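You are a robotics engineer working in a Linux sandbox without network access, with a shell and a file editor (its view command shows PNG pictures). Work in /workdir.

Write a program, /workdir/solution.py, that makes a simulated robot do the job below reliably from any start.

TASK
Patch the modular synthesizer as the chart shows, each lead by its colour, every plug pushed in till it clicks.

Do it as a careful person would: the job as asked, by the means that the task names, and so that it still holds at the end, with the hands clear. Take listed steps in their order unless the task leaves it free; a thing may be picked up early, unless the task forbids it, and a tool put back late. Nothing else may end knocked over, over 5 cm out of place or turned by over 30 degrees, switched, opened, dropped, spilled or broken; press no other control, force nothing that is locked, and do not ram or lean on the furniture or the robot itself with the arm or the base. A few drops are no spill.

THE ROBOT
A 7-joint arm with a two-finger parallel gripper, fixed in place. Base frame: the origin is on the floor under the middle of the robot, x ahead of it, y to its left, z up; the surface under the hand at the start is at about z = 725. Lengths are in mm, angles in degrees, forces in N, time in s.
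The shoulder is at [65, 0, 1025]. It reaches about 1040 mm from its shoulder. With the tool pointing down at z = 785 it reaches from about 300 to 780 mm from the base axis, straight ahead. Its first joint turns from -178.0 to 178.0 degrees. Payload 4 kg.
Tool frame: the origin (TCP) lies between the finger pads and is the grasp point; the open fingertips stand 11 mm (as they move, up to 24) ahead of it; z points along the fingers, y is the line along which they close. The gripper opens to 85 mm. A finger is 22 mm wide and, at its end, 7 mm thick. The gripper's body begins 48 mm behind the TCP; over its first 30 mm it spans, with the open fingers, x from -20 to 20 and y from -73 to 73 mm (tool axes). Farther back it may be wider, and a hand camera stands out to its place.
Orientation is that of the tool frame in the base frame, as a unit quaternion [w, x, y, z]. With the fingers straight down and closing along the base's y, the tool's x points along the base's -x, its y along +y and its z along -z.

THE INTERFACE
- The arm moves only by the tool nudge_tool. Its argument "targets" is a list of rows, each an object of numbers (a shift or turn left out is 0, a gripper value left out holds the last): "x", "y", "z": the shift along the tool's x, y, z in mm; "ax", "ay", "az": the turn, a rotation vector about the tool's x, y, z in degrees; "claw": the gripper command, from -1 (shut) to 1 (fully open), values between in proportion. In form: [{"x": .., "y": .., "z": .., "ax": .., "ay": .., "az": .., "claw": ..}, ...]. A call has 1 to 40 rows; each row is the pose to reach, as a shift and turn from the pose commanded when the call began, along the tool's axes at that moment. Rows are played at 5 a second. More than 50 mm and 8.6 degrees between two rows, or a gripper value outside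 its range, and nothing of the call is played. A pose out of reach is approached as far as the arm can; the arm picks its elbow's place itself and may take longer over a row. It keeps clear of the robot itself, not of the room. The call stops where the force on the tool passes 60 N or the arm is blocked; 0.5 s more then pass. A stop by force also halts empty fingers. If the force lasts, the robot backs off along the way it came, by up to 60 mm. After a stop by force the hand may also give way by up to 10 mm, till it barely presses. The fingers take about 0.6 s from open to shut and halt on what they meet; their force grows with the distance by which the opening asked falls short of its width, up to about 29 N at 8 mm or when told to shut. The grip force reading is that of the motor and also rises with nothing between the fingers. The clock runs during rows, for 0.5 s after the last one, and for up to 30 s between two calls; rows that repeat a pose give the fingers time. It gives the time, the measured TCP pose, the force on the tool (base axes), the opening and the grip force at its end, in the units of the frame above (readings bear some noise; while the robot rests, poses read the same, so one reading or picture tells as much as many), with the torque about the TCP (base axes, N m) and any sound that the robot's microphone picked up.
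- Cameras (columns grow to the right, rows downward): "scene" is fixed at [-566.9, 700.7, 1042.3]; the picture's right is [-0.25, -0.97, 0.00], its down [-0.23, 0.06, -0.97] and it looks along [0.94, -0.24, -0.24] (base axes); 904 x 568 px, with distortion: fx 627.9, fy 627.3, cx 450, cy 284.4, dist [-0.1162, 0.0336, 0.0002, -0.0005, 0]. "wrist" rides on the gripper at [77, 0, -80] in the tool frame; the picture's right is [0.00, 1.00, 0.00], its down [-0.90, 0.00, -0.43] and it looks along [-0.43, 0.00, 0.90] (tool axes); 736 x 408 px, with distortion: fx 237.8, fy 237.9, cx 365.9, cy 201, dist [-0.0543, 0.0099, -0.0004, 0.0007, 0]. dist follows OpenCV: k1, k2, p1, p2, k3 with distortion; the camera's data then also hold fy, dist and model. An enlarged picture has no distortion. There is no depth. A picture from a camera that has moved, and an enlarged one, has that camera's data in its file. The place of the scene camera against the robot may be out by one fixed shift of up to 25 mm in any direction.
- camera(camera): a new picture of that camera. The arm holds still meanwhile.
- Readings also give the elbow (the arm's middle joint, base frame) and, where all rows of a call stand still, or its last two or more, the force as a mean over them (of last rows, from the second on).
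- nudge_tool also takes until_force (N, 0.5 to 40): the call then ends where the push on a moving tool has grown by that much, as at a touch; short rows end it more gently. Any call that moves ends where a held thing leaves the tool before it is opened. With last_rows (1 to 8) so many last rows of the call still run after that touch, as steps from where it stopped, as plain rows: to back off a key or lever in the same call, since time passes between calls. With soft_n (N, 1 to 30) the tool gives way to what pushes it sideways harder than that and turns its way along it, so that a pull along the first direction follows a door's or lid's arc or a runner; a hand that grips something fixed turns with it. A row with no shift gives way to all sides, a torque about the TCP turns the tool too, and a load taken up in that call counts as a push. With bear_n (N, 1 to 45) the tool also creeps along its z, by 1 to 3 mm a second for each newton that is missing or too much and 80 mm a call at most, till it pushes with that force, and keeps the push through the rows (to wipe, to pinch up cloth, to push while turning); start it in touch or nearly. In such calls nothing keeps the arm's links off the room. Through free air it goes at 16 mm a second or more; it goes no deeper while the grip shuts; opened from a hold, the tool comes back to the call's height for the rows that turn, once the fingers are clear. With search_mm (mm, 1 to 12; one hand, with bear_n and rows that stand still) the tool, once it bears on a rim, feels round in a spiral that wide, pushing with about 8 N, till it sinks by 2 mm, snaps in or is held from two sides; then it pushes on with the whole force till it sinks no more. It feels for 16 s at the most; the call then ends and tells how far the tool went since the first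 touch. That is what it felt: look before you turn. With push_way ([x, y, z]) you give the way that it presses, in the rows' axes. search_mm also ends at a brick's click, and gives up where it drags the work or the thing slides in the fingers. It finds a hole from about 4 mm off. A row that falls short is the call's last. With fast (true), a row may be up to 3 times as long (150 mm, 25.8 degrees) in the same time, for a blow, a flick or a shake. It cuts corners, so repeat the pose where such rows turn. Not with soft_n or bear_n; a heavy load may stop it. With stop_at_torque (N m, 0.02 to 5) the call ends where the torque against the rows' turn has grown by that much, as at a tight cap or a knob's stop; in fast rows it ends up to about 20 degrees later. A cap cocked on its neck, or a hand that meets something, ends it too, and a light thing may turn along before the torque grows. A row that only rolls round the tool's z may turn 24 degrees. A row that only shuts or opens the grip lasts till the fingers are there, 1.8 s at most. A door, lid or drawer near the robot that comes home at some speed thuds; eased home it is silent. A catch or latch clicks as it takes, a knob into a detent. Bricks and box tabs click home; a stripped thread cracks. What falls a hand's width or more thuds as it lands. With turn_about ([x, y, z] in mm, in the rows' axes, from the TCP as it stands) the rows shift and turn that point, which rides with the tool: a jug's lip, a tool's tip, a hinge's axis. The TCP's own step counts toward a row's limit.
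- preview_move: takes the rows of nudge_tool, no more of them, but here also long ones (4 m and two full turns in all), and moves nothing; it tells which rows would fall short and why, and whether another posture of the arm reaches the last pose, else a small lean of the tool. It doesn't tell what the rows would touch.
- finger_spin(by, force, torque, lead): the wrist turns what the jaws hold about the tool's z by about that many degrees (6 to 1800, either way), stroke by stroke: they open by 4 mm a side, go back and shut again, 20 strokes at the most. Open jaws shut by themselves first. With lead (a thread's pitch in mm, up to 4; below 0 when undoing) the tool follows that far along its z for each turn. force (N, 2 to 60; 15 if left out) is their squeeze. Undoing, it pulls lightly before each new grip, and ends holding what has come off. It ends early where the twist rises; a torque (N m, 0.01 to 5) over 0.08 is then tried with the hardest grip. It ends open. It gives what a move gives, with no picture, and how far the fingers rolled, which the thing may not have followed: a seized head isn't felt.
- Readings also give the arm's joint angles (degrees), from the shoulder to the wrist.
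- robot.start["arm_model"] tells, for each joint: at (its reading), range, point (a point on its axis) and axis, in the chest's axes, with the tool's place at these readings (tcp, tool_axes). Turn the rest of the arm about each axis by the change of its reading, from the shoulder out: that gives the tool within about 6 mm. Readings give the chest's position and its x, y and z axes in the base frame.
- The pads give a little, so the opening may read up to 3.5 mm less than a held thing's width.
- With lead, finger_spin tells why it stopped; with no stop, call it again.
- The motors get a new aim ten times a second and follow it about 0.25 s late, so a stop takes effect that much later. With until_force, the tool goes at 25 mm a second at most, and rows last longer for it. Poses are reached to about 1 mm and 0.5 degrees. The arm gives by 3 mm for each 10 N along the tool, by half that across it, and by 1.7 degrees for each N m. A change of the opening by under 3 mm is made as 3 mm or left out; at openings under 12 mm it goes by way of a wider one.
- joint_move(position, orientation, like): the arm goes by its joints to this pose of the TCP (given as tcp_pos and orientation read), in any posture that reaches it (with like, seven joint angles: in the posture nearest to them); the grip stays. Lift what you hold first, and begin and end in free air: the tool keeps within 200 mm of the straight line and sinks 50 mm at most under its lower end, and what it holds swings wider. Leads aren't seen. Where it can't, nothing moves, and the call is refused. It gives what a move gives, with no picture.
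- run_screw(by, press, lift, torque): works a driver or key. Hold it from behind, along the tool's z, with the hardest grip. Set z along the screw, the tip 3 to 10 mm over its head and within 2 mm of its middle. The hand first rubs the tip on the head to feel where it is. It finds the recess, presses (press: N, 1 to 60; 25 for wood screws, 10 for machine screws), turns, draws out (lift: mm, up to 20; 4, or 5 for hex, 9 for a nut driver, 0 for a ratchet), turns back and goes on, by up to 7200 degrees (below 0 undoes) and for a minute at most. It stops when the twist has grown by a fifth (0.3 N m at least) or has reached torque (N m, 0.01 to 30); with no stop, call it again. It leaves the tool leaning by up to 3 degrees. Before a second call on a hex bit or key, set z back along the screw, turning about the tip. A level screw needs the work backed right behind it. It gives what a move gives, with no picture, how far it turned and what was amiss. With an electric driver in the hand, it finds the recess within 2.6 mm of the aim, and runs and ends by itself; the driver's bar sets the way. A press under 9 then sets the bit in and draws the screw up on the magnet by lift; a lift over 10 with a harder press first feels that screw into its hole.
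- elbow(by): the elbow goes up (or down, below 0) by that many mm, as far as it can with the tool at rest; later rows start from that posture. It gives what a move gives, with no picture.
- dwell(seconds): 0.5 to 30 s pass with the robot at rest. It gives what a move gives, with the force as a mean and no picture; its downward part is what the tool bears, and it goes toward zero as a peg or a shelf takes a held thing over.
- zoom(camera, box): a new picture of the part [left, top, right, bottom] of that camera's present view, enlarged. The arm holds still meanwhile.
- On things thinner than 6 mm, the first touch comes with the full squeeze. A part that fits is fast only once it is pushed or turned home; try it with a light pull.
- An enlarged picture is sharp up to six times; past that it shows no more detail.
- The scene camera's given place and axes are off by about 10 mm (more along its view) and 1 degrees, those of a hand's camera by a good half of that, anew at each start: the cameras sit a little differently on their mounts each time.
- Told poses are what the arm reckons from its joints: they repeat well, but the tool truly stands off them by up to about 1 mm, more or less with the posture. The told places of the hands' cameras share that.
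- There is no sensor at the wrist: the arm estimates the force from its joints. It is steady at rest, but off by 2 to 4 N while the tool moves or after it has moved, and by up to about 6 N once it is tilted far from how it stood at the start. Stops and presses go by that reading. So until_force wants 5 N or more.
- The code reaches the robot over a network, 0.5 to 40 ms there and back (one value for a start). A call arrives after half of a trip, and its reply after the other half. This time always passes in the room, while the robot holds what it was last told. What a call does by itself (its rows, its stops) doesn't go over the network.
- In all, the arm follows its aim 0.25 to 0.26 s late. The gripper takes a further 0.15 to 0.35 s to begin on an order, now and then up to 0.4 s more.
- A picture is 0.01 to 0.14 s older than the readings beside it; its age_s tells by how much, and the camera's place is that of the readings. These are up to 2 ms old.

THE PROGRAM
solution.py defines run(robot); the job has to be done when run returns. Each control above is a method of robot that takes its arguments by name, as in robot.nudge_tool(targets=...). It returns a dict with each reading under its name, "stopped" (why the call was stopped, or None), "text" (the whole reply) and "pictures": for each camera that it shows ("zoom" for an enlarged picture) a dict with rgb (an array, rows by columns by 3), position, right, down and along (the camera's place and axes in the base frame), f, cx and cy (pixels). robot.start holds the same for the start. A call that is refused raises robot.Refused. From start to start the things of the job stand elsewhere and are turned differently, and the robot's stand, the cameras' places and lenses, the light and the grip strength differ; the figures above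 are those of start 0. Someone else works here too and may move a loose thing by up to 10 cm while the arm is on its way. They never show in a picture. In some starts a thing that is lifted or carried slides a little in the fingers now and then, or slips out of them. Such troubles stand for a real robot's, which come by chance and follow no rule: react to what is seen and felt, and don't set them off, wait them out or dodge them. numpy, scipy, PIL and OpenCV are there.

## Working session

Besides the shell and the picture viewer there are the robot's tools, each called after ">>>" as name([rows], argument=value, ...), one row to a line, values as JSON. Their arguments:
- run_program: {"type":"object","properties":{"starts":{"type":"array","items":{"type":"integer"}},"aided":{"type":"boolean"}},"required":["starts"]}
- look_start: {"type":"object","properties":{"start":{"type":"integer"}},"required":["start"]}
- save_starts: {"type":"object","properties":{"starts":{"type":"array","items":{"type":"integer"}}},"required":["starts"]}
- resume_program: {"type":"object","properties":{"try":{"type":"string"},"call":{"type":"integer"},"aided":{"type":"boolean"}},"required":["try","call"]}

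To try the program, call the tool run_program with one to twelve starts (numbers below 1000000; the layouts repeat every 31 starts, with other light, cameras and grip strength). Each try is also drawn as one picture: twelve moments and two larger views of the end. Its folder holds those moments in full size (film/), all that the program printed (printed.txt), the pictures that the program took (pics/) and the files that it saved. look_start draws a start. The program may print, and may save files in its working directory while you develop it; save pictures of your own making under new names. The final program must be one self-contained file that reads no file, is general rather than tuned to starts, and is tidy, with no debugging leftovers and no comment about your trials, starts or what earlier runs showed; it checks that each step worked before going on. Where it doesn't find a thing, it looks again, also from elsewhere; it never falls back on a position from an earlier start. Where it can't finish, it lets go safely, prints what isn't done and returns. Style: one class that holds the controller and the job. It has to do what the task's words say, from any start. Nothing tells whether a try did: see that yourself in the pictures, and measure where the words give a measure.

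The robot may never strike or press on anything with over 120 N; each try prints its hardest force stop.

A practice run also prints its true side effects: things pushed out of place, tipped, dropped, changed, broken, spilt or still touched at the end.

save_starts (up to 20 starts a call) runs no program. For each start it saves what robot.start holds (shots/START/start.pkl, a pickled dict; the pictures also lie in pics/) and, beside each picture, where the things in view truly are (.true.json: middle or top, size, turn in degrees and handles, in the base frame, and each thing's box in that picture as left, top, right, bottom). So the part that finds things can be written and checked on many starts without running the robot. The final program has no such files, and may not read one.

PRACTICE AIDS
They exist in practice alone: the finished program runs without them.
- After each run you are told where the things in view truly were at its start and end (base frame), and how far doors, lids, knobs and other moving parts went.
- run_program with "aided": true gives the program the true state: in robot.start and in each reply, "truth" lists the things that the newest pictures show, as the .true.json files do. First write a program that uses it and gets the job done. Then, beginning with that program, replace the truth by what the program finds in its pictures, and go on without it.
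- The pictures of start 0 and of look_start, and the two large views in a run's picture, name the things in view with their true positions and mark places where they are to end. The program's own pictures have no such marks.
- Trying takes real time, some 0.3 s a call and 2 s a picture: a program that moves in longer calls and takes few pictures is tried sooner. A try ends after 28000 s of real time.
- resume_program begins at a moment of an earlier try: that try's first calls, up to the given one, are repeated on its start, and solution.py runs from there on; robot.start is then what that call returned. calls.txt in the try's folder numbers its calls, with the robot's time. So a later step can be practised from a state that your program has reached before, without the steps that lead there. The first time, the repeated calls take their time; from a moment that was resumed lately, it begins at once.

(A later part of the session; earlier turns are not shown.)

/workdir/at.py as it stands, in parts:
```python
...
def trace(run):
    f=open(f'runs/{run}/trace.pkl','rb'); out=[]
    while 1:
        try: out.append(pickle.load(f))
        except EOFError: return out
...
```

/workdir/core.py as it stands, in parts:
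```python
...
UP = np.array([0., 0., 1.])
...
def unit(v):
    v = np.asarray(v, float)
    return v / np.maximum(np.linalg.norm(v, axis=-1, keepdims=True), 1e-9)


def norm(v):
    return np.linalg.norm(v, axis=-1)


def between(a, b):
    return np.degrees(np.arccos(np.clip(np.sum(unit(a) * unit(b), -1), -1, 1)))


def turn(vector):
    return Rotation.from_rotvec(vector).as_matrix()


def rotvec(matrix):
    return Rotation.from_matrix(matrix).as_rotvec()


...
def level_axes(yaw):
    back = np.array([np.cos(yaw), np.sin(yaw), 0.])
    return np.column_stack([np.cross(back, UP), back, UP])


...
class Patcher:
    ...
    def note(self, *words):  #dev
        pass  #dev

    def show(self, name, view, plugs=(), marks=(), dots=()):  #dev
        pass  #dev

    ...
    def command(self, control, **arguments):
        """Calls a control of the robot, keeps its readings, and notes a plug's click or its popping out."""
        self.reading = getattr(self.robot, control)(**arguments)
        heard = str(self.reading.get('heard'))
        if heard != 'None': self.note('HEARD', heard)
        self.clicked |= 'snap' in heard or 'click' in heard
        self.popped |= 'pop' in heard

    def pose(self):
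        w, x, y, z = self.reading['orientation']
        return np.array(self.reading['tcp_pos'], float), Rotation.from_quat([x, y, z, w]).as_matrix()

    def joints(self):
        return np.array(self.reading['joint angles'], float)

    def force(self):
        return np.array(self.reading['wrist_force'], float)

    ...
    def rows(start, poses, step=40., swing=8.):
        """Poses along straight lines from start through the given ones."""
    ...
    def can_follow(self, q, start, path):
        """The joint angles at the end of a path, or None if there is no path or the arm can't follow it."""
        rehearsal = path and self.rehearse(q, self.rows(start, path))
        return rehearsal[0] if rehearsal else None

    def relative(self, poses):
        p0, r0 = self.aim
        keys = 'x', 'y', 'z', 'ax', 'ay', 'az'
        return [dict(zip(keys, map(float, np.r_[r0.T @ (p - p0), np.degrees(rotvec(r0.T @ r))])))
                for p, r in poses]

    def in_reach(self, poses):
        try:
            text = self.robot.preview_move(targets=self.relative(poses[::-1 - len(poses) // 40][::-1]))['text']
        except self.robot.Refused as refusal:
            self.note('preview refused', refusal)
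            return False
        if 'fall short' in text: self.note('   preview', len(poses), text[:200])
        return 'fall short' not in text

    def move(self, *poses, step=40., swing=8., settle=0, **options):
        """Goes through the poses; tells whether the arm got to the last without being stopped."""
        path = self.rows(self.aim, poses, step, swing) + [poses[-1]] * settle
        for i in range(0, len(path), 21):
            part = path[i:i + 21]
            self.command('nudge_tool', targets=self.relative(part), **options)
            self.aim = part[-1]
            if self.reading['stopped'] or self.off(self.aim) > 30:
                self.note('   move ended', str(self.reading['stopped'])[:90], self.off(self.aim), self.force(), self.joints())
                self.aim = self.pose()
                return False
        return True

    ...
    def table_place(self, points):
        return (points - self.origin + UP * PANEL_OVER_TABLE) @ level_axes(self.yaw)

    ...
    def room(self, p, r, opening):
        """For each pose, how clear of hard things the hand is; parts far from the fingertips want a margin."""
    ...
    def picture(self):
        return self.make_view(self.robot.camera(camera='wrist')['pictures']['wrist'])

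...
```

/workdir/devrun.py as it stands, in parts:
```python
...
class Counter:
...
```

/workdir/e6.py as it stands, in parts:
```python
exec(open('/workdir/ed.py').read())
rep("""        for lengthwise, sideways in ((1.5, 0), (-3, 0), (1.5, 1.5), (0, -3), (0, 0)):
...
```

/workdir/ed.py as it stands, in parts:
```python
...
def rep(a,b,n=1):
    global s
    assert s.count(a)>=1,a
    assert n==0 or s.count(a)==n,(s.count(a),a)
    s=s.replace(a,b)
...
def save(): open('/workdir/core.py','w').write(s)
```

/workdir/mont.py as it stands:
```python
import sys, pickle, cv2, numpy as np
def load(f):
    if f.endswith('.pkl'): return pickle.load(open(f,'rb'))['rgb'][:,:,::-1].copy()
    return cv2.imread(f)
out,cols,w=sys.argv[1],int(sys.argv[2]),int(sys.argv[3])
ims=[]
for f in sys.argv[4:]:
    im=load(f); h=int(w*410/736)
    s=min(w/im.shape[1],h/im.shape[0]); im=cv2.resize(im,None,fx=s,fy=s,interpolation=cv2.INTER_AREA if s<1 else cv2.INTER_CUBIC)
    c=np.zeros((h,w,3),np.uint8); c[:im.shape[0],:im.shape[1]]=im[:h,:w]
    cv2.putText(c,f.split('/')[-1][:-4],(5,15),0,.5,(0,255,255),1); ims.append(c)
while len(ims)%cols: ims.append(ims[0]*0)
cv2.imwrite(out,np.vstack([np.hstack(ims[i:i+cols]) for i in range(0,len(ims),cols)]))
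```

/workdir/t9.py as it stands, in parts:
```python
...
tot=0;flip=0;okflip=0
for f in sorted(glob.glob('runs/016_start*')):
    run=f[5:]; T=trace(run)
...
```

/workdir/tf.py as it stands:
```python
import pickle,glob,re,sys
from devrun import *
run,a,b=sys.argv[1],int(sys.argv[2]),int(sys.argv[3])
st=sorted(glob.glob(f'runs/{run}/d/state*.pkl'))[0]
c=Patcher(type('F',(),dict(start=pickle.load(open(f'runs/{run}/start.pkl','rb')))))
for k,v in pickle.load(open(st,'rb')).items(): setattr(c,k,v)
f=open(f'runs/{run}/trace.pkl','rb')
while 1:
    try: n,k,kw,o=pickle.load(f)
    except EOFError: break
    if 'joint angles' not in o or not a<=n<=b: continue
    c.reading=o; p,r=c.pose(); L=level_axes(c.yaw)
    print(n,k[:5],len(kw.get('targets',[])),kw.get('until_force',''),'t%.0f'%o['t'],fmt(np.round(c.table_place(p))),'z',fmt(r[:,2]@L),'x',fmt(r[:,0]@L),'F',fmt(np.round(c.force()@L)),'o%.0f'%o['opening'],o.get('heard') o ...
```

```bash
cd /workdir && python tf.py 016_start2 196 222; grep -n "INSERTED\|=====" runs/016_start2/log.txt | head -12; head -5 runs/016_start2/calls.txt; grep -n "" runs/016_start2/calls.txt | sed -n 200,222p | cut -c1-150; cat exp.py | head -40; cat resume.json
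```

```text
196 nudge 3  t246 [162.0 -66.0 209.0] z [-0.42 -0.66 -0.63] x [0.84 -0.01 -0.55] F [2.0 -2.0 -1.0] o12  
197 elbow 0  t248 [163.0 -66.0 208.0] z [-0.42 -0.66 -0.62] x [0.84 -0.01 -0.55] F [1.0 -2.0 -2.0] o12  
199 nudge 14  t251 [95.0 -80.0 158.0] z [-0.65 0.26 -0.71] x [0.76 0.23 -0.61] F [-1.0 -3.0 1.0] o12  
201 nudge 2  t252 [96.0 -70.0 129.0] z [-0.65 0.27 -0.71] x [0.76 0.23 -0.61] F [-2.0 -3.0 1.0] o12  
202 nudge 9 12 t254 [95.0 -57.0 93.0] z [-0.65 0.27 -0.71] x [0.76 0.23 -0.61] F [-1.0 -3.0 2.0] o12  
204 nudge 3  t256 [95.0 -54.0 90.0] z [-0.65 0.27 -0.71] x [0.76 0.23 -0.61] F [-0.0 -3.0 2.0] o12  
205 nudge 8 8 t258 [94.0 -50.0 76.0] z [-0.66 0.27 -0.70] x [0.75 0.23 -0.61] F [-1.00 -0.00 -1.00] o12  in row 8: the force on the tool changed by
206 nudge 6  t260 [94.0 -50.0 74.0] z [-0.66 0.27 -0.70] x [0.75 0.24 -0.61] F [2.0 -4.0 7.0] o12  
207 nudge 6  t261 [94.0 -49.0 73.0] z [-0.66 0.27 -0.70] x [0.75 0.24 -0.62] F [1.0 -5.0 10.0] o12  
208 nudge 5  t263 [93.0 -48.0 72.0] z [-0.67 0.27 -0.70] x [0.75 0.24 -0.62] F [2.0 -9.0 14.0] o12  
209 nudge 5  t264 [93.0 -47.0 68.0] z [-0.66 0.27 -0.70] x [0.75 0.24 -0.61] F [5.0 -6.0 10.0] o12 snap 
210 nudge 2  t265 [93.0 -47.0 68.0] z [-0.66 0.27 -0.70] x [0.75 0.24 -0.61] F [1.0 -3.0 -1.0] o12  
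211 nudge 1  t266 [93.0 -47.0 69.0] z [-0.66 0.27 -0.70] x [0.75 0.24 -0.61] F [0.0 -3.0 1.0] o22  
213 nudge 7  t268 [133.0 -65.0 163.0] z [-0.66 0.25 -0.71] x [0.75 0.23 -0.62] F [-8.0 2.0 -14.0] o21  
216 nudge 17  t272 [3.0 -34.0 232.0] z [0.01 0.19 -0.98] x [0.00 0.98 0.19] F [5.0 -5.0 -15.0] o21  
22:36 ===== red ((2 1) (4 0)) 43.00
40:64 INSERTED red (2 1) True [-42 36 -20 132 -60 25 6] 76.80
41:68 ===== red ((4 0)) 79.90
64:102 INSERTED red (4 0) True [29 36 9 129 71 37 -7] 123.00
65:106 ===== orange ((4 2) (5 0)) 126.10
93:146 INSERTED orange (5 0) True [-15 36 1 101 2 52 12] 181.50
94:150 ===== orange ((4 2)) 184.60
112:178 ===== orange ((4 2)) 220.60
134:210 INSERTED orange (4 2) True [-70 49 -23 123 -37 39 2] 265.40
135:214 ===== white ((0 0) (1 0)) 268.30
163:261 ===== white ((0 0) (1 0)) 327.30
196:346 ===== white ((0 0) (1 0)) 376.40
1 1.1 s nudge_tool
2 1.2 s camera
3 4.3 s preview_move
4 9.1 s nudge_tool
5 9.1 s camera
200:200 251.1 s preview_move
201:201 252.0 s nudge_tool
202:202 254.3 s nudge_tool
203:203 254.3 s zoom
204:204 255.6 s nudge_tool
205:205 257.9 s nudge_tool
206:206 259.6 s nudge_tool
207:207 261.3 s nudge_tool
208:208 262.9 s nudge_tool
209:209 264.4 s nudge_tool
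210:210 265.4 s nudge_tool
211:211 266.3 s nudge_tool
212:212 266.3 s preview_move
213:213 268.3 s nudge_tool
214:214 268.3 s zoom
215:215 268.4 s preview_move
216:216 272.4 s nudge_tool
217:217 272.4 s camera
218:218 273.6 s zoom
219:219 274.0 s zoom
220:220 274.3 s zoom
221:221 274.7 s zoom
222:222 275.0 s zoom
from devrun import *
def pushes(c,f,colour,jack):
    jack=tuple(jack); d=pickle.load(open(f,'rb')); p,r=d['pose']; _,m,w=d['plugs'][0]; held=r.T@(m-p),r.T@w
    n=c.normal(); A=panel_axes(c.yaw); hole=c.on_panel(JACKS[jack])
    def log(k): c.note(k,c.tip_place(held,jack),c.force()@A,c.reading.get('heard'))
    def twisted(pose,a):
        T=turn(n*np.radians(a)); return hole+T@(pose[0]-hole),T@pose[1]
    for kind in ('twist','circle','feedback','bear','plain','twist'):
        c.line_up(held,hole-7*n,step=2.5,settle=2); log(kind+' in')
        base=c.aim; f0=c.force(); side=np.zeros(3)
        if kind=='bear':
            for b in (12,16,20,24):
                c.reading=c.robot.nudge_tool(targets=[{}]*8,bear_n=b,push_way=list(map(float,c.aim[1].T@-n))); log('bear %d'%b); c.note(c.reading['text'][-200:].replace('\n',' | '))
                if c.clicked(): break
            c.aim=c.pose()
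        else:
          for k in range(1,9):
            P=(base[0]-n*(4+2*k)+side,base[1])
            if kind=='twist': c.move(twisted(P,5),twisted(P,-5),P,step=3,swing=5,settle=1)
            elif kind=='circle': c.move(*[(P[0]+1.5*A@[np.cos(a),np.sin(a),0],P[1]) for a in np.arange(6)*np.pi/3],P,step=3,settle=1)
            else: c.move(P,step=2,settle=2)
            log(kind)
            if kind=='feedback': df=c.force()-f0; side=side+0.25*(df-n*(df@n))
            if c.clicked() or c.force()@n>23: break
        for h in (-14,-10,-6,-2,8):
            c.line_up(held,hole+h*n,step=2.5,settle=1); log('  out')
        held,_,_=c.look_at_held(colour,held)
        if not c.holds(): break
        c.line_up(held,hole+8*n,step=2.5,settle=1)
def previews(c):
    rng=np.random.default_rng(1); out=[]
    c.reading=c.robot.dwell(seconds=0.5); c.aim=c.pose()
    for i in range(260):
        az=rng.uniform(-60,150); R=rng.uniform(250,650); p=c.shoulder*[1,1,0]+[R*np.cos(np.radians(az)),R*np.sin(np.radians(az)),rng.uniform(800,1050)]
        r=turn(rng.normal(size=3)*[.5,.5,0])@turn([0,0,rng.uniform(-1.5,1.5)])@c.aim[1]
        rows=c.rows([(p,r)],35,8)
        if len(rows)>40: continue
        t=c.robot.preview_move(targets=c.relative(rows))
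        out.append((c.joints(),rows,{k:v for k,v in t.items()}))
    pickle.dump(out,open('/workdir/previews.pkl','wb'))
{"start":0,"call":1,"state":"/workdir/empty.pkl","f":"previews"}
```

```bash
cd /workdir && python tf.py 016_start11 190 208; python tf.py 016_start11 478 492; python tf.py 016_start10 690 712
```

```text
190 nudge 5  t244 [113.0 13.0 98.0] z [0.42 0.73 -0.55] x [-0.49 -0.32 -0.81] F [-2.0 -8.0 11.0] o12  
191 nudge 5  t246 [114.0 14.0 98.0] z [0.42 0.73 -0.55] x [-0.49 -0.32 -0.81] F [-4.0 -12.0 12.0] o12  
192 nudge 5  t248 [114.0 14.0 97.0] z [0.42 0.73 -0.54] x [-0.49 -0.32 -0.81] F [-3.0 -15.0 14.0] o12  
193 nudge 5  t249 [114.0 15.0 96.0] z [0.42 0.73 -0.54] x [-0.49 -0.32 -0.81] F [-4.0 -16.0 17.0] o12  
194 nudge 5  t250 [114.0 15.0 96.0] z [0.42 0.73 -0.54] x [-0.49 -0.32 -0.81] F [-0.0 -0.0 -4.0] o12  
195 nudge 1  t252 [114.0 15.0 98.0] z [0.43 0.73 -0.54] x [-0.48 -0.32 -0.81] F [1.0 0.0 -2.0] o22  
196 nudge 4 16 t253 [116.0 14.0 103.0] z [0.22 0.57 -0.79] x [-0.61 -0.56 -0.57] F [-0.00 -1.00 -1.00] o22  
197 nudge 1  t254 [116.0 14.0 104.0] z [0.22 0.57 -0.79] x [-0.61 -0.56 -0.57] F [-1.00 -1.00 -0.00] o12  
198 nudge 6  t256 [117.0 16.0 103.0] z [0.23 0.57 -0.79] x [-0.61 -0.55 -0.57] F [-0.0 -6.0 5.0] o12  
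199 nudge 5  t257 [117.0 16.0 102.0] z [0.22 0.57 -0.79] x [-0.61 -0.55 -0.57] F [0.0 -8.0 10.0] o12  
200 nudge 5  t259 [117.0 17.0 102.0] z [0.23 0.57 -0.79] x [-0.61 -0.55 -0.57] F [-2.0 -9.0 12.0] o12  
201 nudge 5  t260 [117.0 18.0 98.0] z [0.22 0.57 -0.79] x [-0.61 -0.55 -0.57] F [-0.0 -8.0 10.0] o12 snap 
202 nudge 3  t262 [117.0 18.0 98.0] z [0.22 0.57 -0.79] x [-0.61 -0.55 -0.57] F [2.0 1.0 -0.0] o12  
203 nudge 1  t264 [117.0 18.0 99.0] z [0.23 0.57 -0.79] x [-0.61 -0.55 -0.57] F [1.00 1.00 1.00] o22  
205 nudge 7  t266 [102.0 -20.0 201.0] z [0.23 0.57 -0.79] x [-0.61 -0.55 -0.57] F [-1.0 -1.0 -2.0] o22 pop 
208 nudge 21  t271 [-204.0 79.0 222.0] z [0.11 0.26 -0.96] x [-0.05 0.97 0.25] F [-1.0 -2.0 -2.0] o22  
479 nudge 8 16 t606 [33.0 -149.0 30.0] z [0.46 -0.44 -0.77] x [0.69 -0.37 0.62] F [-2.0 -0.0 2.0] o15  
480 nudge 1  t608 [33.0 -149.0 30.0] z [0.46 -0.44 -0.77] x [0.69 -0.37 0.62] F [-2.0 0.0 3.0] o12  
481 nudge 4  t609 [33.0 -149.0 80.0] z [0.46 -0.44 -0.77] x [0.69 -0.37 0.62] F [-1.0 2.0 0.0] o12  
484 nudge 10 11 t613 [33.0 -149.0 32.0] z [0.46 -0.44 -0.77] x [0.69 -0.37 0.62] F [-1.0 2.0 -1.0] o12  
485 nudge 1  t614 [33.0 -149.0 32.0] z [0.46 -0.44 -0.77] x [0.69 -0.37 0.62] F [-1.0 2.0 -0.0] o22  
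487 nudge 7  t616 [3.0 -119.0 133.0] z [0.46 -0.44 -0.77] x [0.69 -0.37 0.62] F [-1.00 1.00 -0.00] o22  
490 nudge 8  t618 [-6.0 -135.0 227.0] z [0.17 -0.11 -0.98] x [0.85 -0.49 0.20] F [-1.00 1.00 -1.00] o22 pop 
691 nudge 17  t857 [14.0 -62.0 162.0] z [0.35 0.84 -0.41] x [-0.36 -0.29 -0.89] F [0.0 4.0 2.0] o12  
693 nudge 2  t858 [14.0 -51.0 133.0] z [0.35 0.84 -0.42] x [-0.36 -0.29 -0.89] F [1.0 4.0 1.0] o12  
694 nudge 9 12 t860 [13.0 -42.0 113.0] z [0.35 0.84 -0.41] x [-0.36 -0.28 -0.89] F [-2.0 4.0 2.0] o12  in row 8: the force on the tool changed by
696 nudge 6  t862 [10.0 -39.0 103.0] z [0.34 0.85 -0.40] x [-0.36 -0.28 -0.89] F [-5.0 -4.0 19.0] o12  
697 nudge 8 8 t863 [9.0 -39.0 103.0] z [0.35 0.85 -0.39] x [-0.35 -0.27 -0.90] F [-1.0 3.0 2.0] o12  in row 4: the force on the tool changed by
699 nudge 3  t865 [10.0 -42.0 111.0] z [0.35 0.85 -0.39] x [-0.35 -0.27 -0.90] F [-1.0 5.0 -1.0] o12  
701 nudge 6  t867 [10.0 -38.0 103.0] z [0.35 0.85 -0.40] x [-0.35 -0.27 -0.90] F [-5.0 -4.0 20.0] o12  
702 nudge 8 8 t868 [9.0 -38.0 103.0] z [0.35 0.85 -0.39] x [-0.35 -0.27 -0.90] F [-1.0 3.0 2.0] o12  in row 3: the force on the tool changed by
704 nudge 3  t870 [10.0 -41.0 112.0] z [0.35 0.85 -0.39] x [-0.35 -0.27 -0.90] F [2.0 5.0 -1.0] o12  
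706 nudge 5  t872 [10.0 -65.0 177.0] z [0.35 0.85 -0.39] x [-0.35 -0.27 -0.90] F [2.0 5.0 -2.0] o12  
709 nudge 21  t877 [192.0 -86.0 219.0] z [-0.00 0.25 -0.97] x [-0.54 0.81 0.21] F [-7.0 -6.0 -13.0] o12  
710 nudge 14  t881 [256.0 -88.0 70.0] z [0.03 0.60 -0.80] x [0.05 0.80 0.60] F [-0.0 3.0 8.0] o12  
711 elbow 0  t884 [256.0 -88.0 69.0] z [0.02 0.60 -0.80] x [0.04 0.80 0.60] F [3.0 3.0 4.0] o12  
712 nudge 11 11 t885 [258.0 -79.0 65.0] z [0.03 0.61 -0.79] x [0.05 0.79 0.61] F [-1.0 2.0 1.0] o12  in row 4: the force on the tool changed by
```

```bash
cd /workdir && python - <<'E'
from at import *
import collections
C=collections.Counter()
for f in sorted(glob.glob('runs/016_start*')):
    for n,k,kw,o in trace(f[5:]):
        if o['stopped']: C[re.sub(r'\d+(\.\d+)?','N',o['stopped'])]+=1
for k,v in C.most_common(): print(v,k)
for n,k,kw,o in trace('016_start10'):
    if n in(694,697): print(o['text'][-500:])
E
cat ed.py
```

```text
211 stopped in row N: the force on the tool changed by as much as was asked; the commanded pose now lies on the row's line, as far along as the tool got
17 stopped in row N: the force on the tool passed its limit at N N (the readings are from after the stop); the commanded pose is now the measured one
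8 stopped in row N: the held thing left the tool; the commanded pose is now the measured one
3 stopped in row N: the arm was blocked; the commanded pose is now the measured one
1 stopped in row N: the arm was blocked (upper arm on something outside); the commanded pose is now the measured one
3]
wrist_force: [0.9, 4.3, 2.2]
ft_torque: [-0.33, 0.14, -0.36]
opening: 12.0
finger_force: 38.6
joint angles: [91.7, 53.7, 15.6, 127.3, 126.1, 55.5, -20.8]
elbow: [56.1, 339.9, 1271.9]
joints allow a turn about the tool's z of: [200.0, -260.0]
chest position: [-0.3, 0.0, 1024.8]
chest axes: [[1.0, 0.0, 0.0001], [0.0, 1.0, 0.0], [-0.0001, 0.0, 1.0]]
stopped in row 8: the force on the tool changed by as much as was asked; the commanded pose now lies on the row's line, as far along as the tool got
78]
wrist_force: [1.2, 2.7, 2.3]
ft_torque: [-0.23, 0.13, 0.05]
opening: 11.6
finger_force: 39.4
joint angles: [91.3, 56.1, 14.7, 126.4, 126.2, 57.6, -22.3]
elbow: [57.9, 350.0, 1257.8]
joints allow a turn about the tool's z of: [200.0, -270.0]
chest position: [-0.3, 0.0, 1024.8]
chest axes: [[1.0, 0.0, 0.0001], [0.0, 1.0, 0.0], [-0.0001, 0.0, 1.0]]
stopped in row 4: the force on the tool changed by as much as was asked; the commanded pose now lies on the row's line, as far along as the tool got
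s=open('/workdir/core.py').read()
def rep(a,b,n=1):
    global s
    assert s.count(a)>=1,a
    assert n==0 or s.count(a)==n,(s.count(a),a)
    s=s.replace(a,b)
def between(a,b,new):
    global s
    i=s.index(a); j=s.index(b,i) if b else len(s)
    s=s[:i]+new+s[j:]
def save(): open('/workdir/core.py','w').write(s)
```

```bash
cd /workdir && cp core.py core_v3.py && python - <<'E'
exec(open('/workdir/ed.py').read())
rep("""        self.reading = getattr(self.robot, control)(**arguments)
""","""        self.reading = getattr(self.robot, control)(**arguments)
        if self.reading['stopped']:
            self.aim = self.pose()
""")
between("    def relative(self, poses):","    def in_reach(",'''    def relative(self, poses):
        """The poses as rows for the robot. Their turns run on steadily, also past half a turn."""
        (p0, r0), rows, swing = self.aim, [], np.zeros(3)
        for p, r in poses:
            w = rotvec(r0.T @ r)
            swing = min(w, w - 2 * np.pi * unit(w), key=lambda v: norm(v - swing))
            rows.append(dict(zip(('x', 'y', 'z', 'ax', 'ay', 'az'), map(float, np.r_[r0.T @ (p - p0), np.degrees(swing)]))))
        return rows

''')
rep("""            self.command('nudge_tool', targets=self.relative(part), **options)
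            self.aim = part[-1]
""","""            targets, self.aim = self.relative(part), part[-1]
            self.command('nudge_tool', targets=targets, **options)
""")
save()
E
cat > exp.py <<'E'
from devrun import *
def state(c,k):
    p,r=c.pose(); T=np.array(c.reading['ft_torque'])
    c.note(k,c.table_place(p),'F',c.force()@r,'T',T@r,c.reading.get('heard'),str(c.reading['stopped'])[:40],c.reading['t'])
def look(c):
    c.show('scene',None); c.show('wide',c.picture())
def pull(c,way,length,f=8):
    p,r=c.aim
    ok=c.move((p+way*length,r),step=8,settle=1,until_force=f); state(c,'pulled %s'%ok); return ok
def probe(c,way):
    p,r=c.aim
    c.move((p-12*way,r),step=8,settle=2); state(c,' slack'); F0,T0=c.force(),np.array(c.reading['ft_torque'])
    for k in range(0,6):
        c.move((p+3*k*way,r),step=8,settle=2); state(c,' probe %d'%k)
        if norm(c.force()-F0)>7: break
    F,T=(c.force()-F0)@r,(np.array(c.reading['ft_torque'])-T0)@r*1000
    r0=np.cross(F,T)/(F@F); hook=r0+F*(-70-r0[2])/F[2]
    c.note('hook',F,T,r0,hook); look(c)
    c.move((p-12*way,r),step=8,settle=1)
    return unit(F),hook
def hook(c,kind):
    state(c,'start'); look(c)
    p,r=c.aim
    way=unit(UP-r[:,2]) if kind=='old' else -r[:,2]
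    c.move((p+30*unit(0.3*UP-r[:,2]),r),step=8,until_force=8)
    for i in range(5):
        if pull(c,way,(250-c.table_place(c.aim[0])[2])/way[2]): break
        f,h=probe(c,way)
        p,r=c.aim
        out=unit(h*[1,1,0]); h=60*out+[0,0,-70]
        T=turn(r@unit(np.cross(out,f))*np.radians(25)); pivot=p+r@h
        goal=pivot+T@(p-pivot),T@r
        c.note('tilt',c.room(goal[0][None],goal[1][None],22),c.can_follow(c.joints(),c.aim,[goal]))
        c.move(goal,step=8,swing=6,settle=1,until_force=8); state(c,'tilted')
        way=unit(UP-r@f)
    look(c)
E
echo '{"start":2,"call":211,"state":"/workdir/runs/016_start2/d/state214.pkl","first":"/workdir/runs/016_start2/start.pkl","stopped":true,"f":"hook","args":["old"]}' > resume.json
```

```text
(no output)
```

>>> resume_program(try="016_start2", call=211)

```text
start 2: the program ran to its end; ended at 311 s after 44 calls; force stops 0; side effects: patch orange is still touched; picture: runs/017_start2/film.png
truly, at the start (base frame, mm): patch lead middle [370.0, 327.0, 728.0]; patch plug middle [341.0, 218.0, 731.0], turned 90.0 degrees; patch plug middle [379.0, 214.0, 731.0], turned 159.0 degrees; patch lead middle [602.0, 381.0, 728.0]; patch plug middle [553.0, 279.0, 731.0], turned 2.0 degrees; patch plug middle [590.0, 269.0, 731.0], turned 36.0 degrees; patch lead middle [423.0, -327.0, 728.0]; patch plug middle [410.0, -215.0, 731.0], turned 147.0 degrees; patch plug middle [448.0, -217.0, 731.0], turned 153.0 degrees; patch lead middle [306.0, 245.0, 728.0]; patch plug middle [264.0, 140.0, 731.0], turned 143.0 degrees; patch plug middle [301.0, 132.0, 731.0], turned 154.0 degrees; patch lead middle [511.0, -323.0, 728.0]; patch plug middle [499.0, -210.0, 731.0], turned 29.0 degrees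; patch plug middle [537.0, -212.0, 731.0], turned 20.0 degrees; patch lead middle [447.0, 338.0, 728.0]
truly, at the end (base frame, mm): patch lead middle [370.0, 327.0, 728.0]; patch plug middle [341.0, 218.0, 731.0], turned 90.0 degrees; patch plug middle [379.0, 214.0, 731.0], turned 159.0 degrees; patch lead middle [602.0, 381.0, 728.0]; patch plug middle [553.0, 279.0, 731.0], turned 2.0 degrees; patch plug middle [590.0, 269.0, 731.0], turned 36.0 degrees; patch lead middle [423.0, -327.0, 728.0]; patch plug middle [411.0, -215.0, 731.0], turned 158.0 degrees; patch plug middle [448.0, -217.0, 731.0], turned 153.0 degrees; patch lead middle [465.0, -2.0, 865.0]; patch plug middle [414.0, 29.0, 791.0], turned -84.0 degrees; patch lead middle [511.0, -323.0, 728.0]; patch lead middle [447.0, 338.0, 728.0]; patch plug middle [442.0, 225.0, 731.0], turned 29.0 degrees; patch plug middle [480.0, 230.0, 731.0], turned 29.0 degrees; patch lead middle [392.0, -135.0, 886.0]
t 311 real 158 cpu 2 calls 255
```

```bash
cd /workdir && cat runs/017_start2/log.txt | cut -c1-200; python mont.py m.jpg 3 620 $(ls runs/017_start2/d/*.jpg | head -12)
```

```text
211 start [93.2 -47.1 69.5] F [-1.3 1.9 -1.8] T [0.28 0.36 0.21] None None 266.30
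215    move ended stopped in row 11: the force on the tool changed by as much as was asked; the commanded po 0.00 [-0.4 1.7 -2.1] [-74 36 -21 118 -31 58 -7]
215 pulled False [131.9 -64.1 157.1] F [-0.1 1.2 2.5] T [0.01 0.24 0.15] None stopped in row 11: the force on the tool 271.90
216  slack [129.5 -62.4 146.8] F [-2.4 1.7 -2.8] T [0.36 0.60 -0.02] None None 273.30
217  probe 0 [133.0 -64.3 156.6] F [-0.0 2.4 3.5] T [0.30 0.19 0.19] None None 274.60
218  probe 1 [133.3 -64.5 158.6] F [1.0 3.7 7.1] T [0.28 0.25 0.12] None None 275.70
218 hook [3.3 1.9 9.9] [-84.2 -351.1 134.8] [33.2 -11.4 -9.0] [12.6 -23.5 -70.0]
221 tilt [88.7] [-61 41 -15 102 -18 81 -28]
222    move ended stopped in row 5: the force on the tool changed by as much as was asked; the commanded pos 0.00 [-1.8 1.4 -2.2] [-64 39 -16 107 -22 73 -22]
222 tilted [131.6 -79.6 165.1] F [0.4 1.9 2.5] T [0.44 0.20 0.19] None stopped in row 5: the force on the tool  279.00
223    move ended stopped in row 2: the force on the tool changed by as much as was asked; the commanded pos 0.00 [-2.3 2.9 -5.2] [-64 39 -16 106 -22 74 -22]
223 pulled False [131.2 -80.0 168.0] F [1.5 2.6 5.6] T [0.62 0.22 0.23] None stopped in row 2: the force on the tool  280.10
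224  slack [130.0 -79.2 157.3] F [-2.2 2.2 -1.2] T [0.44 0.53 -0.04] None None 281.50
225  probe 0 [131.1 -79.2 166.9] F [3.0 0.7 7.1] T [0.34 0.10 0.20] None None 282.80
225 hook [5.3 -1.5 8.3] [-102.7 -430.1 235.3] [32.6 -21.2 -24.5] [3.7 -13.1 -70.0]
228 tilt [101.3] [-52 46 -11 93 -13 94 -41]
229    move ended stopped in row 4: the force on the tool changed by as much as was asked; the commanded pos 0.00 [-1.8 1.7 -3.2] [-57 42 -12 100 -17 83 -32]
229 tilted [133.2 -87.0 170.9] F [1.3 1.3 3.6] T [0.53 0.10 0.20] None stopped in row 4: the force on the tool  285.70
230    move ended stopped in row 2: the force on the tool changed by as much as was asked; the commanded pos 0.00 [-1.2 1.9 -5.5] [-57 42 -12 100 -17 83 -32]
230 pulled False [132.6 -87.5 173.8] F [2.9 0.4 5.2] T [0.65 0.15 0.25] None stopped in row 2: the force on the tool  286.90
231  slack [132.1 -87.2 162.9] F [-1.0 1.6 1.1] T [0.46 0.21 0.29] None None 288.20
232  probe 0 [132.6 -87.3 173.0] F [3.4 0.0 5.8] T [0.76 0.15 0.18] None None 289.50
233  probe 1 [132.8 -87.7 174.5] F [5.1 -1.7 8.4] T [0.64 0.10 0.19] None None 290.70
233 hook [6.0 -3.3 7.3] [179.2 -113.4 -103.6] [11.6 19.2 -0.9] [-45.1 50.4 -70.0]
236 tilt [80.3] [-64 30 -14 112 -25 63 -19]
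237    move ended stopped in row 4: the force on the tool changed by as much as was asked; the commanded pos 0.00 [-2.9 0.8 -1.0] [-60 37 -13 105 -20 73 -25]
237 tilted [142.2 -71.2 165.4] F [-0.2 2.9 1.3] T [0.44 0.33 0.18] None stopped in row 4: the force on the tool  293.60
238    move ended stopped in row 2: the force on the tool changed by as much as was asked; the commanded pos 0.00 [-0.4 3.9 -4.9] [-59 37 -13 105 -20 73 -26]
238 pulled False [140.5 -71.9 168.3] F [0.4 0.4 6.3] T [0.03 0.19 0.11] None stopped in row 2: the force on the tool  294.70
239  slack [141.5 -70.6 157.5] F [-0.2 2.1 -2.0] T [0.38 0.26 0.04] None None 296.10
240  probe 0 [142.2 -72.1 168.7] F [0.5 1.4 4.6] T [0.18 0.11 0.25] None None 297.40
241  probe 1 [142.1 -72.2 170.6] F [1.0 0.3 4.9] T [0.06 0.10 0.22] None None 298.50
241 hook [1.3 -1.8 6.8] [-321.1 -152.9 181.4] [14.1 -47.2 -14.7] [3.9 -33.0 -70.0]
244 tilt [102.4] [-47 44 -9 90 -7 94 -39]
245 tilted [159.5 -93.4 184.8] F [0.2 1.6 1.1] T [0.34 -0.06 0.34] None None 302.10
246    move ended stopped in row 3: the force on the tool changed by as much as was asked; the commanded pos 0.00 [-1.4 0.5 -2.4] [-47 44 -8 89 -7 95 -38]
246 pulled False [161.3 -95.2 193.4] F [1.3 0.4 2.5] T [0.18 -0.15 0.18] None stopped in row 3: the force on the tool  303.50
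247  slack [158.7 -92.9 183.5] F [1.2 3.0 0.5] T [0.59 0.06 0.05] None None 304.90
248  probe 0 [161.2 -94.1 194.0] F [2.8 0.1 5.8] T [0.20 -0.30 0.26] None None 306.20
249  probe 1 [161.7 -95.4 196.0] F [3.9 -1.6 8.2] T [-0.15 -0.51 0.29] None None 307.30
249 hook [2.6 -4.5 7.7] [-741.3 -565.6 241.8] [37.7 -73.3 -56.0] [32.9 -65.1 -70.0]
252 tilt [105.1] None
253 tilted [176.4 -98.0 217.4] F [2.1 0.6 1.8] T [0.18 -0.47 -0.04] None None 310.90
```

View /workdir/m.jpg

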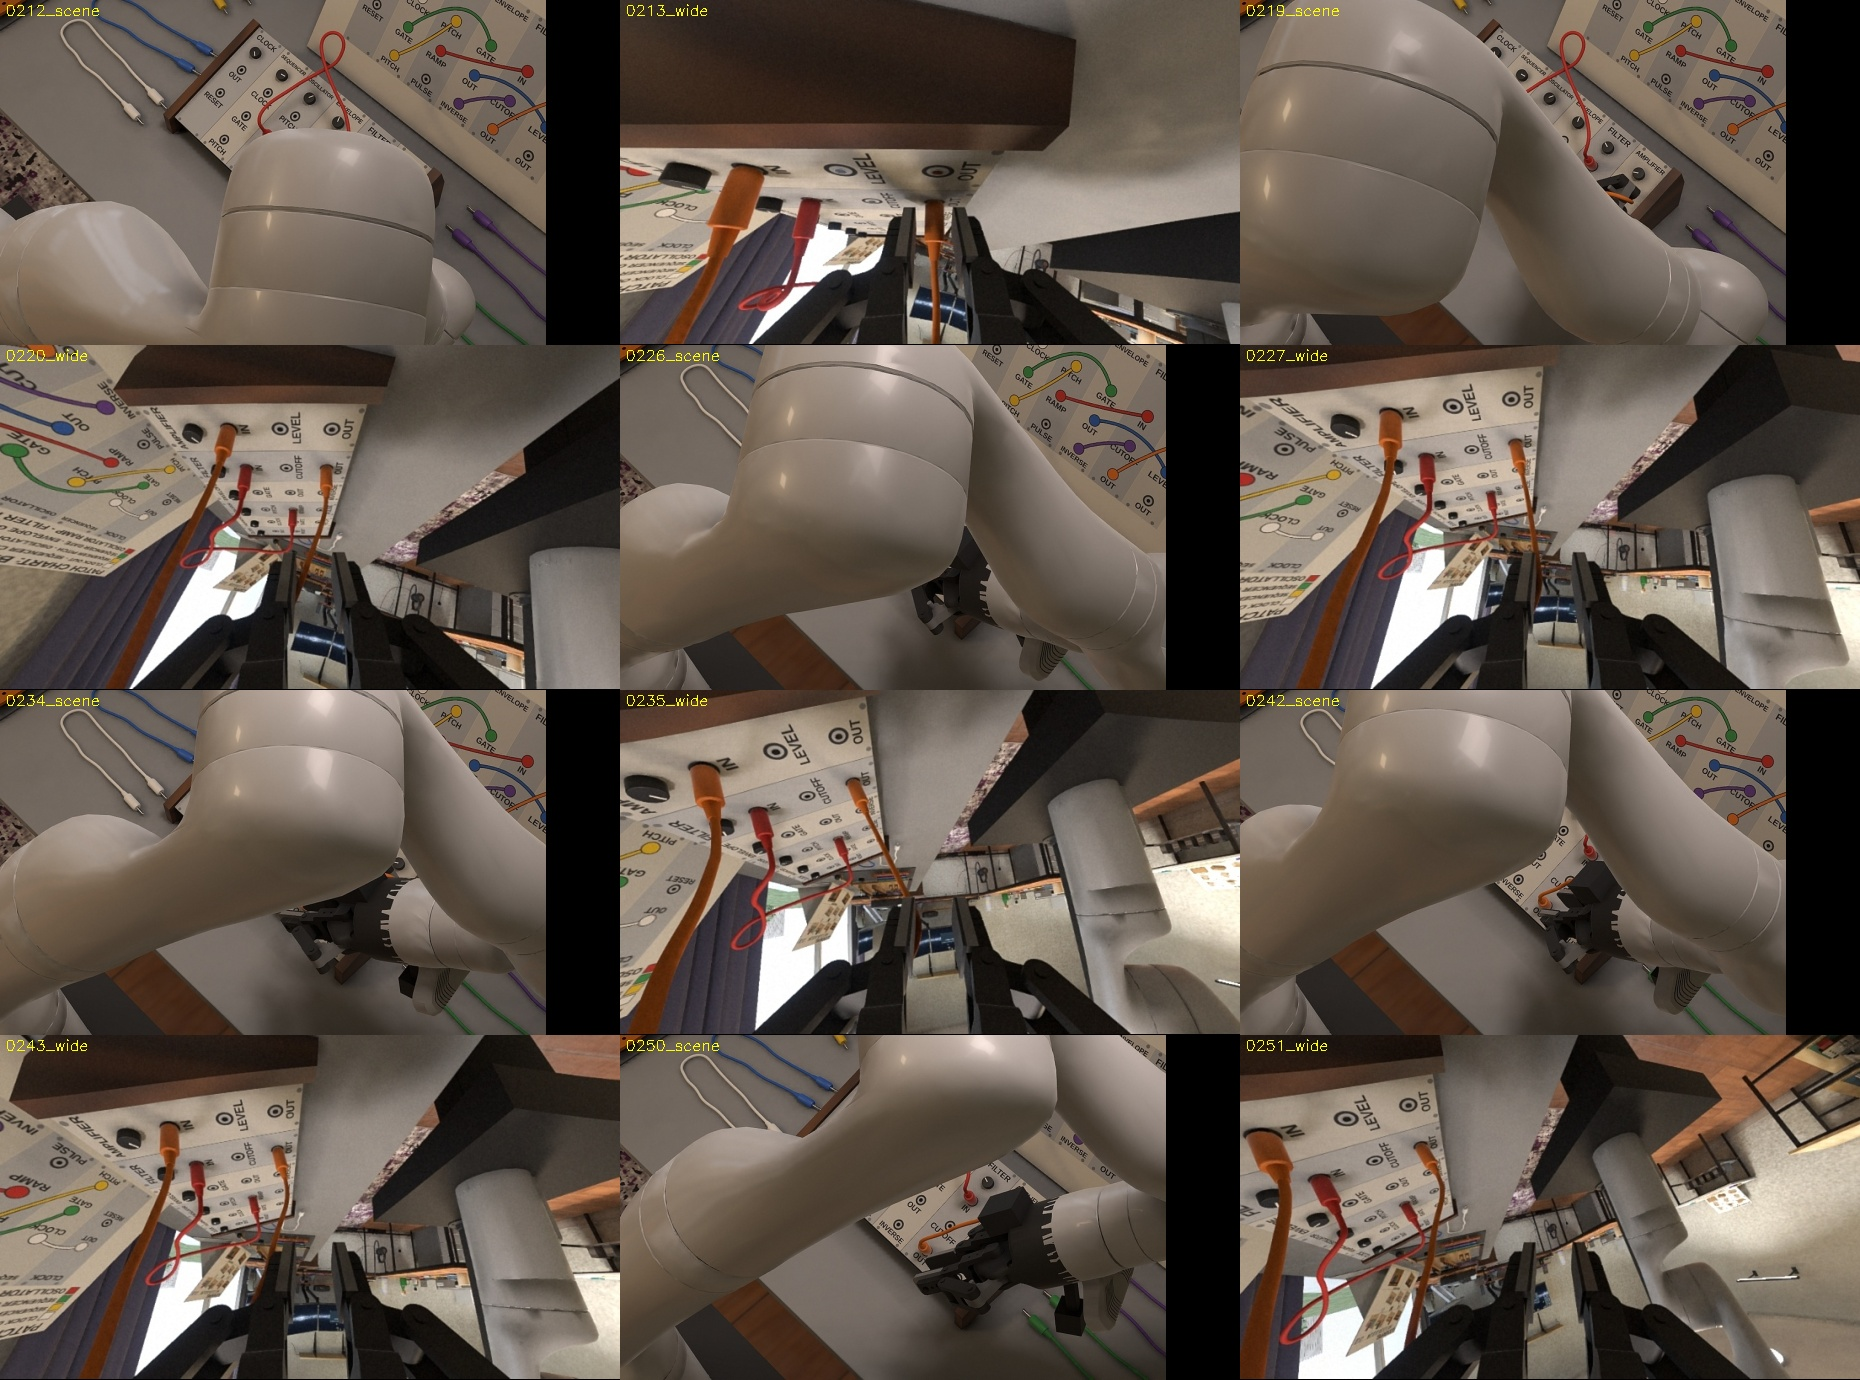

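```bash
cd /workdir && cat >> exp.py <<'E'
def side(c,order):
    state(c,'start')
    p,r=c.aim
    c.move((p+30*unit(0.3*UP-r[:,2]),r),step=8,until_force=8); home=c.aim
    for k in order:
        way={'z':-r[:,2],'+y':unit(r[:,1]*[1,1,0])+.55*UP,'-y':-unit(r[:,1]*[1,1,0])+.55*UP}[k]; way=unit(way)
        c.note(k,way@level_axes(c.yaw),c.can_follow(c.joints(),c.aim,[(home[0]+230*way,r)]))
        ok=pull(c,way,230); c.show('wide',c.picture())
        if ok and pull(c,UP,max(5,270-c.table_place(c.aim[0])[2])): break
        c.move(home,step=8,until_force=8); state(c,'home')
    look(c)
E
echo '{"start":2,"call":211,"state":"/workdir/runs/016_start2/d/state214.pkl","first":"/workdir/runs/016_start2/start.pkl","stopped":true,"f":"side","args":[["z","-y","+y"]]}' > resume.json
```

```text
(no output)
```

>>> resume_program(try="016_start2", call=211)

```text
start 2: the program ran to its end; ended at 300 s after 13 calls; force stops 0; side effects: none; picture: runs/018_start2/film.png
truly, at the start (base frame, mm): patch lead middle [370.0, 327.0, 728.0]; patch plug middle [341.0, 218.0, 731.0], turned 90.0 degrees; patch plug middle [379.0, 214.0, 731.0], turned 159.0 degrees; patch lead middle [602.0, 381.0, 728.0]; patch plug middle [553.0, 279.0, 731.0], turned 2.0 degrees; patch plug middle [590.0, 269.0, 731.0], turned 36.0 degrees; patch lead middle [423.0, -327.0, 728.0]; patch plug middle [410.0, -215.0, 731.0], turned 147.0 degrees; patch plug middle [448.0, -217.0, 731.0], turned 153.0 degrees; patch lead middle [306.0, 245.0, 728.0]; patch plug middle [264.0, 140.0, 731.0], turned 143.0 degrees; patch plug middle [301.0, 132.0, 731.0], turned 154.0 degrees; patch lead middle [511.0, -323.0, 728.0]; patch plug middle [499.0, -210.0, 731.0], turned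 29.0 degrees; patch plug middle [537.0, -212.0, 731.0], turned 20.0 degrees; patch lead middle [447.0, 338.0, 728.0]
truly, at the end (base frame, mm): patch lead middle [370.0, 327.0, 728.0]; patch plug middle [341.0, 218.0, 731.0], turned 90.0 degrees; patch plug middle [379.0, 214.0, 731.0], turned 159.0 degrees; patch lead middle [602.0, 381.0, 728.0]; patch plug middle [553.0, 279.0, 731.0], turned 2.0 degrees; patch plug middle [590.0, 269.0, 731.0], turned 36.0 degrees; patch lead middle [423.0, -327.0, 728.0]; patch plug middle [411.0, -215.0, 731.0], turned 158.0 degrees; patch plug middle [448.0, -217.0, 731.0], turned 153.0 degrees; patch lead middle [465.0, -2.0, 865.0]; patch plug middle [448.0, -72.0, 804.0], turned 76.0 degrees; patch plug middle [414.0, 29.0, 791.0], turned -84.0 degrees; patch lead middle [511.0, -323.0, 728.0]; patch plug middle [499.0, -210.0, 731.0], turned 29.0 degrees; patch plug middle [537.0, -212.0, 731.0], turned 20.0 degrees; patch lead middle [447.0, 338.0, 728.0]
t 300 real 85 cpu 1 calls 224
```

```bash
cd /workdir && cat runs/018_start2/log.txt | cut -c1-200; python mont.py m.jpg 2 800 $(ls runs/018_start2/d/*wide.jpg | head -4)
```

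```text
211 start [93.2 -47.1 69.5] F [-1.3 1.9 -1.8] T [0.28 0.36 0.21] None None 266.30
212 z [0.66 -0.27 0.71] [-83 32 -16 95 -23 88 -9]
213    move ended stopped in row 10: the force on the tool changed by as much as was asked; the commanded po 0.00 [-1.1 2.7 -1.8] [-75 38 -20 115 -29 58 -5]
213 pulled False [153.2 -72.3 141.3] F [-1.2 1.7 2.7] T [0.12 0.34 -0.02] None stopped in row 10: the force on the tool 271.80
215 home [109.7 -53.4 94.4] F [-3.2 2.7 -2.1] T [0.61 0.79 0.07] None None 275.10
215 -y [-0.00 0.88 0.48] [-51 41 -22 90 -34 63 -33]
216    move ended stopped in row 17: the force on the tool changed by as much as was asked; the commanded po 0.00 [-5.7 3.4 -3.0] [-60 41 -23 108 -37 54 -16]
216 pulled False [109.3 49.4 149.8] F [-1.9 6.6 2.5] T [0.69 0.46 0.01] None stopped in row 17: the force on the tool 280.80
218 home [111.6 -53.3 96.1] F [-0.62 1.01 -1.11] T [0.26 0.36 0.16] None None 286.00
218 +y [0.00 -0.88 0.48] [-98 20 -11 131 -17 71 13]
220 pulled True [112.2 -254.8 206.0] F [-1.31 1.16 -1.16] T [0.31 0.27 0.12] None None 296.60
222 pulled True [112.1 -255.5 271.1] F [0.10 1.50 -0.42] T [0.29 0.13 0.37] None None 300.00
```

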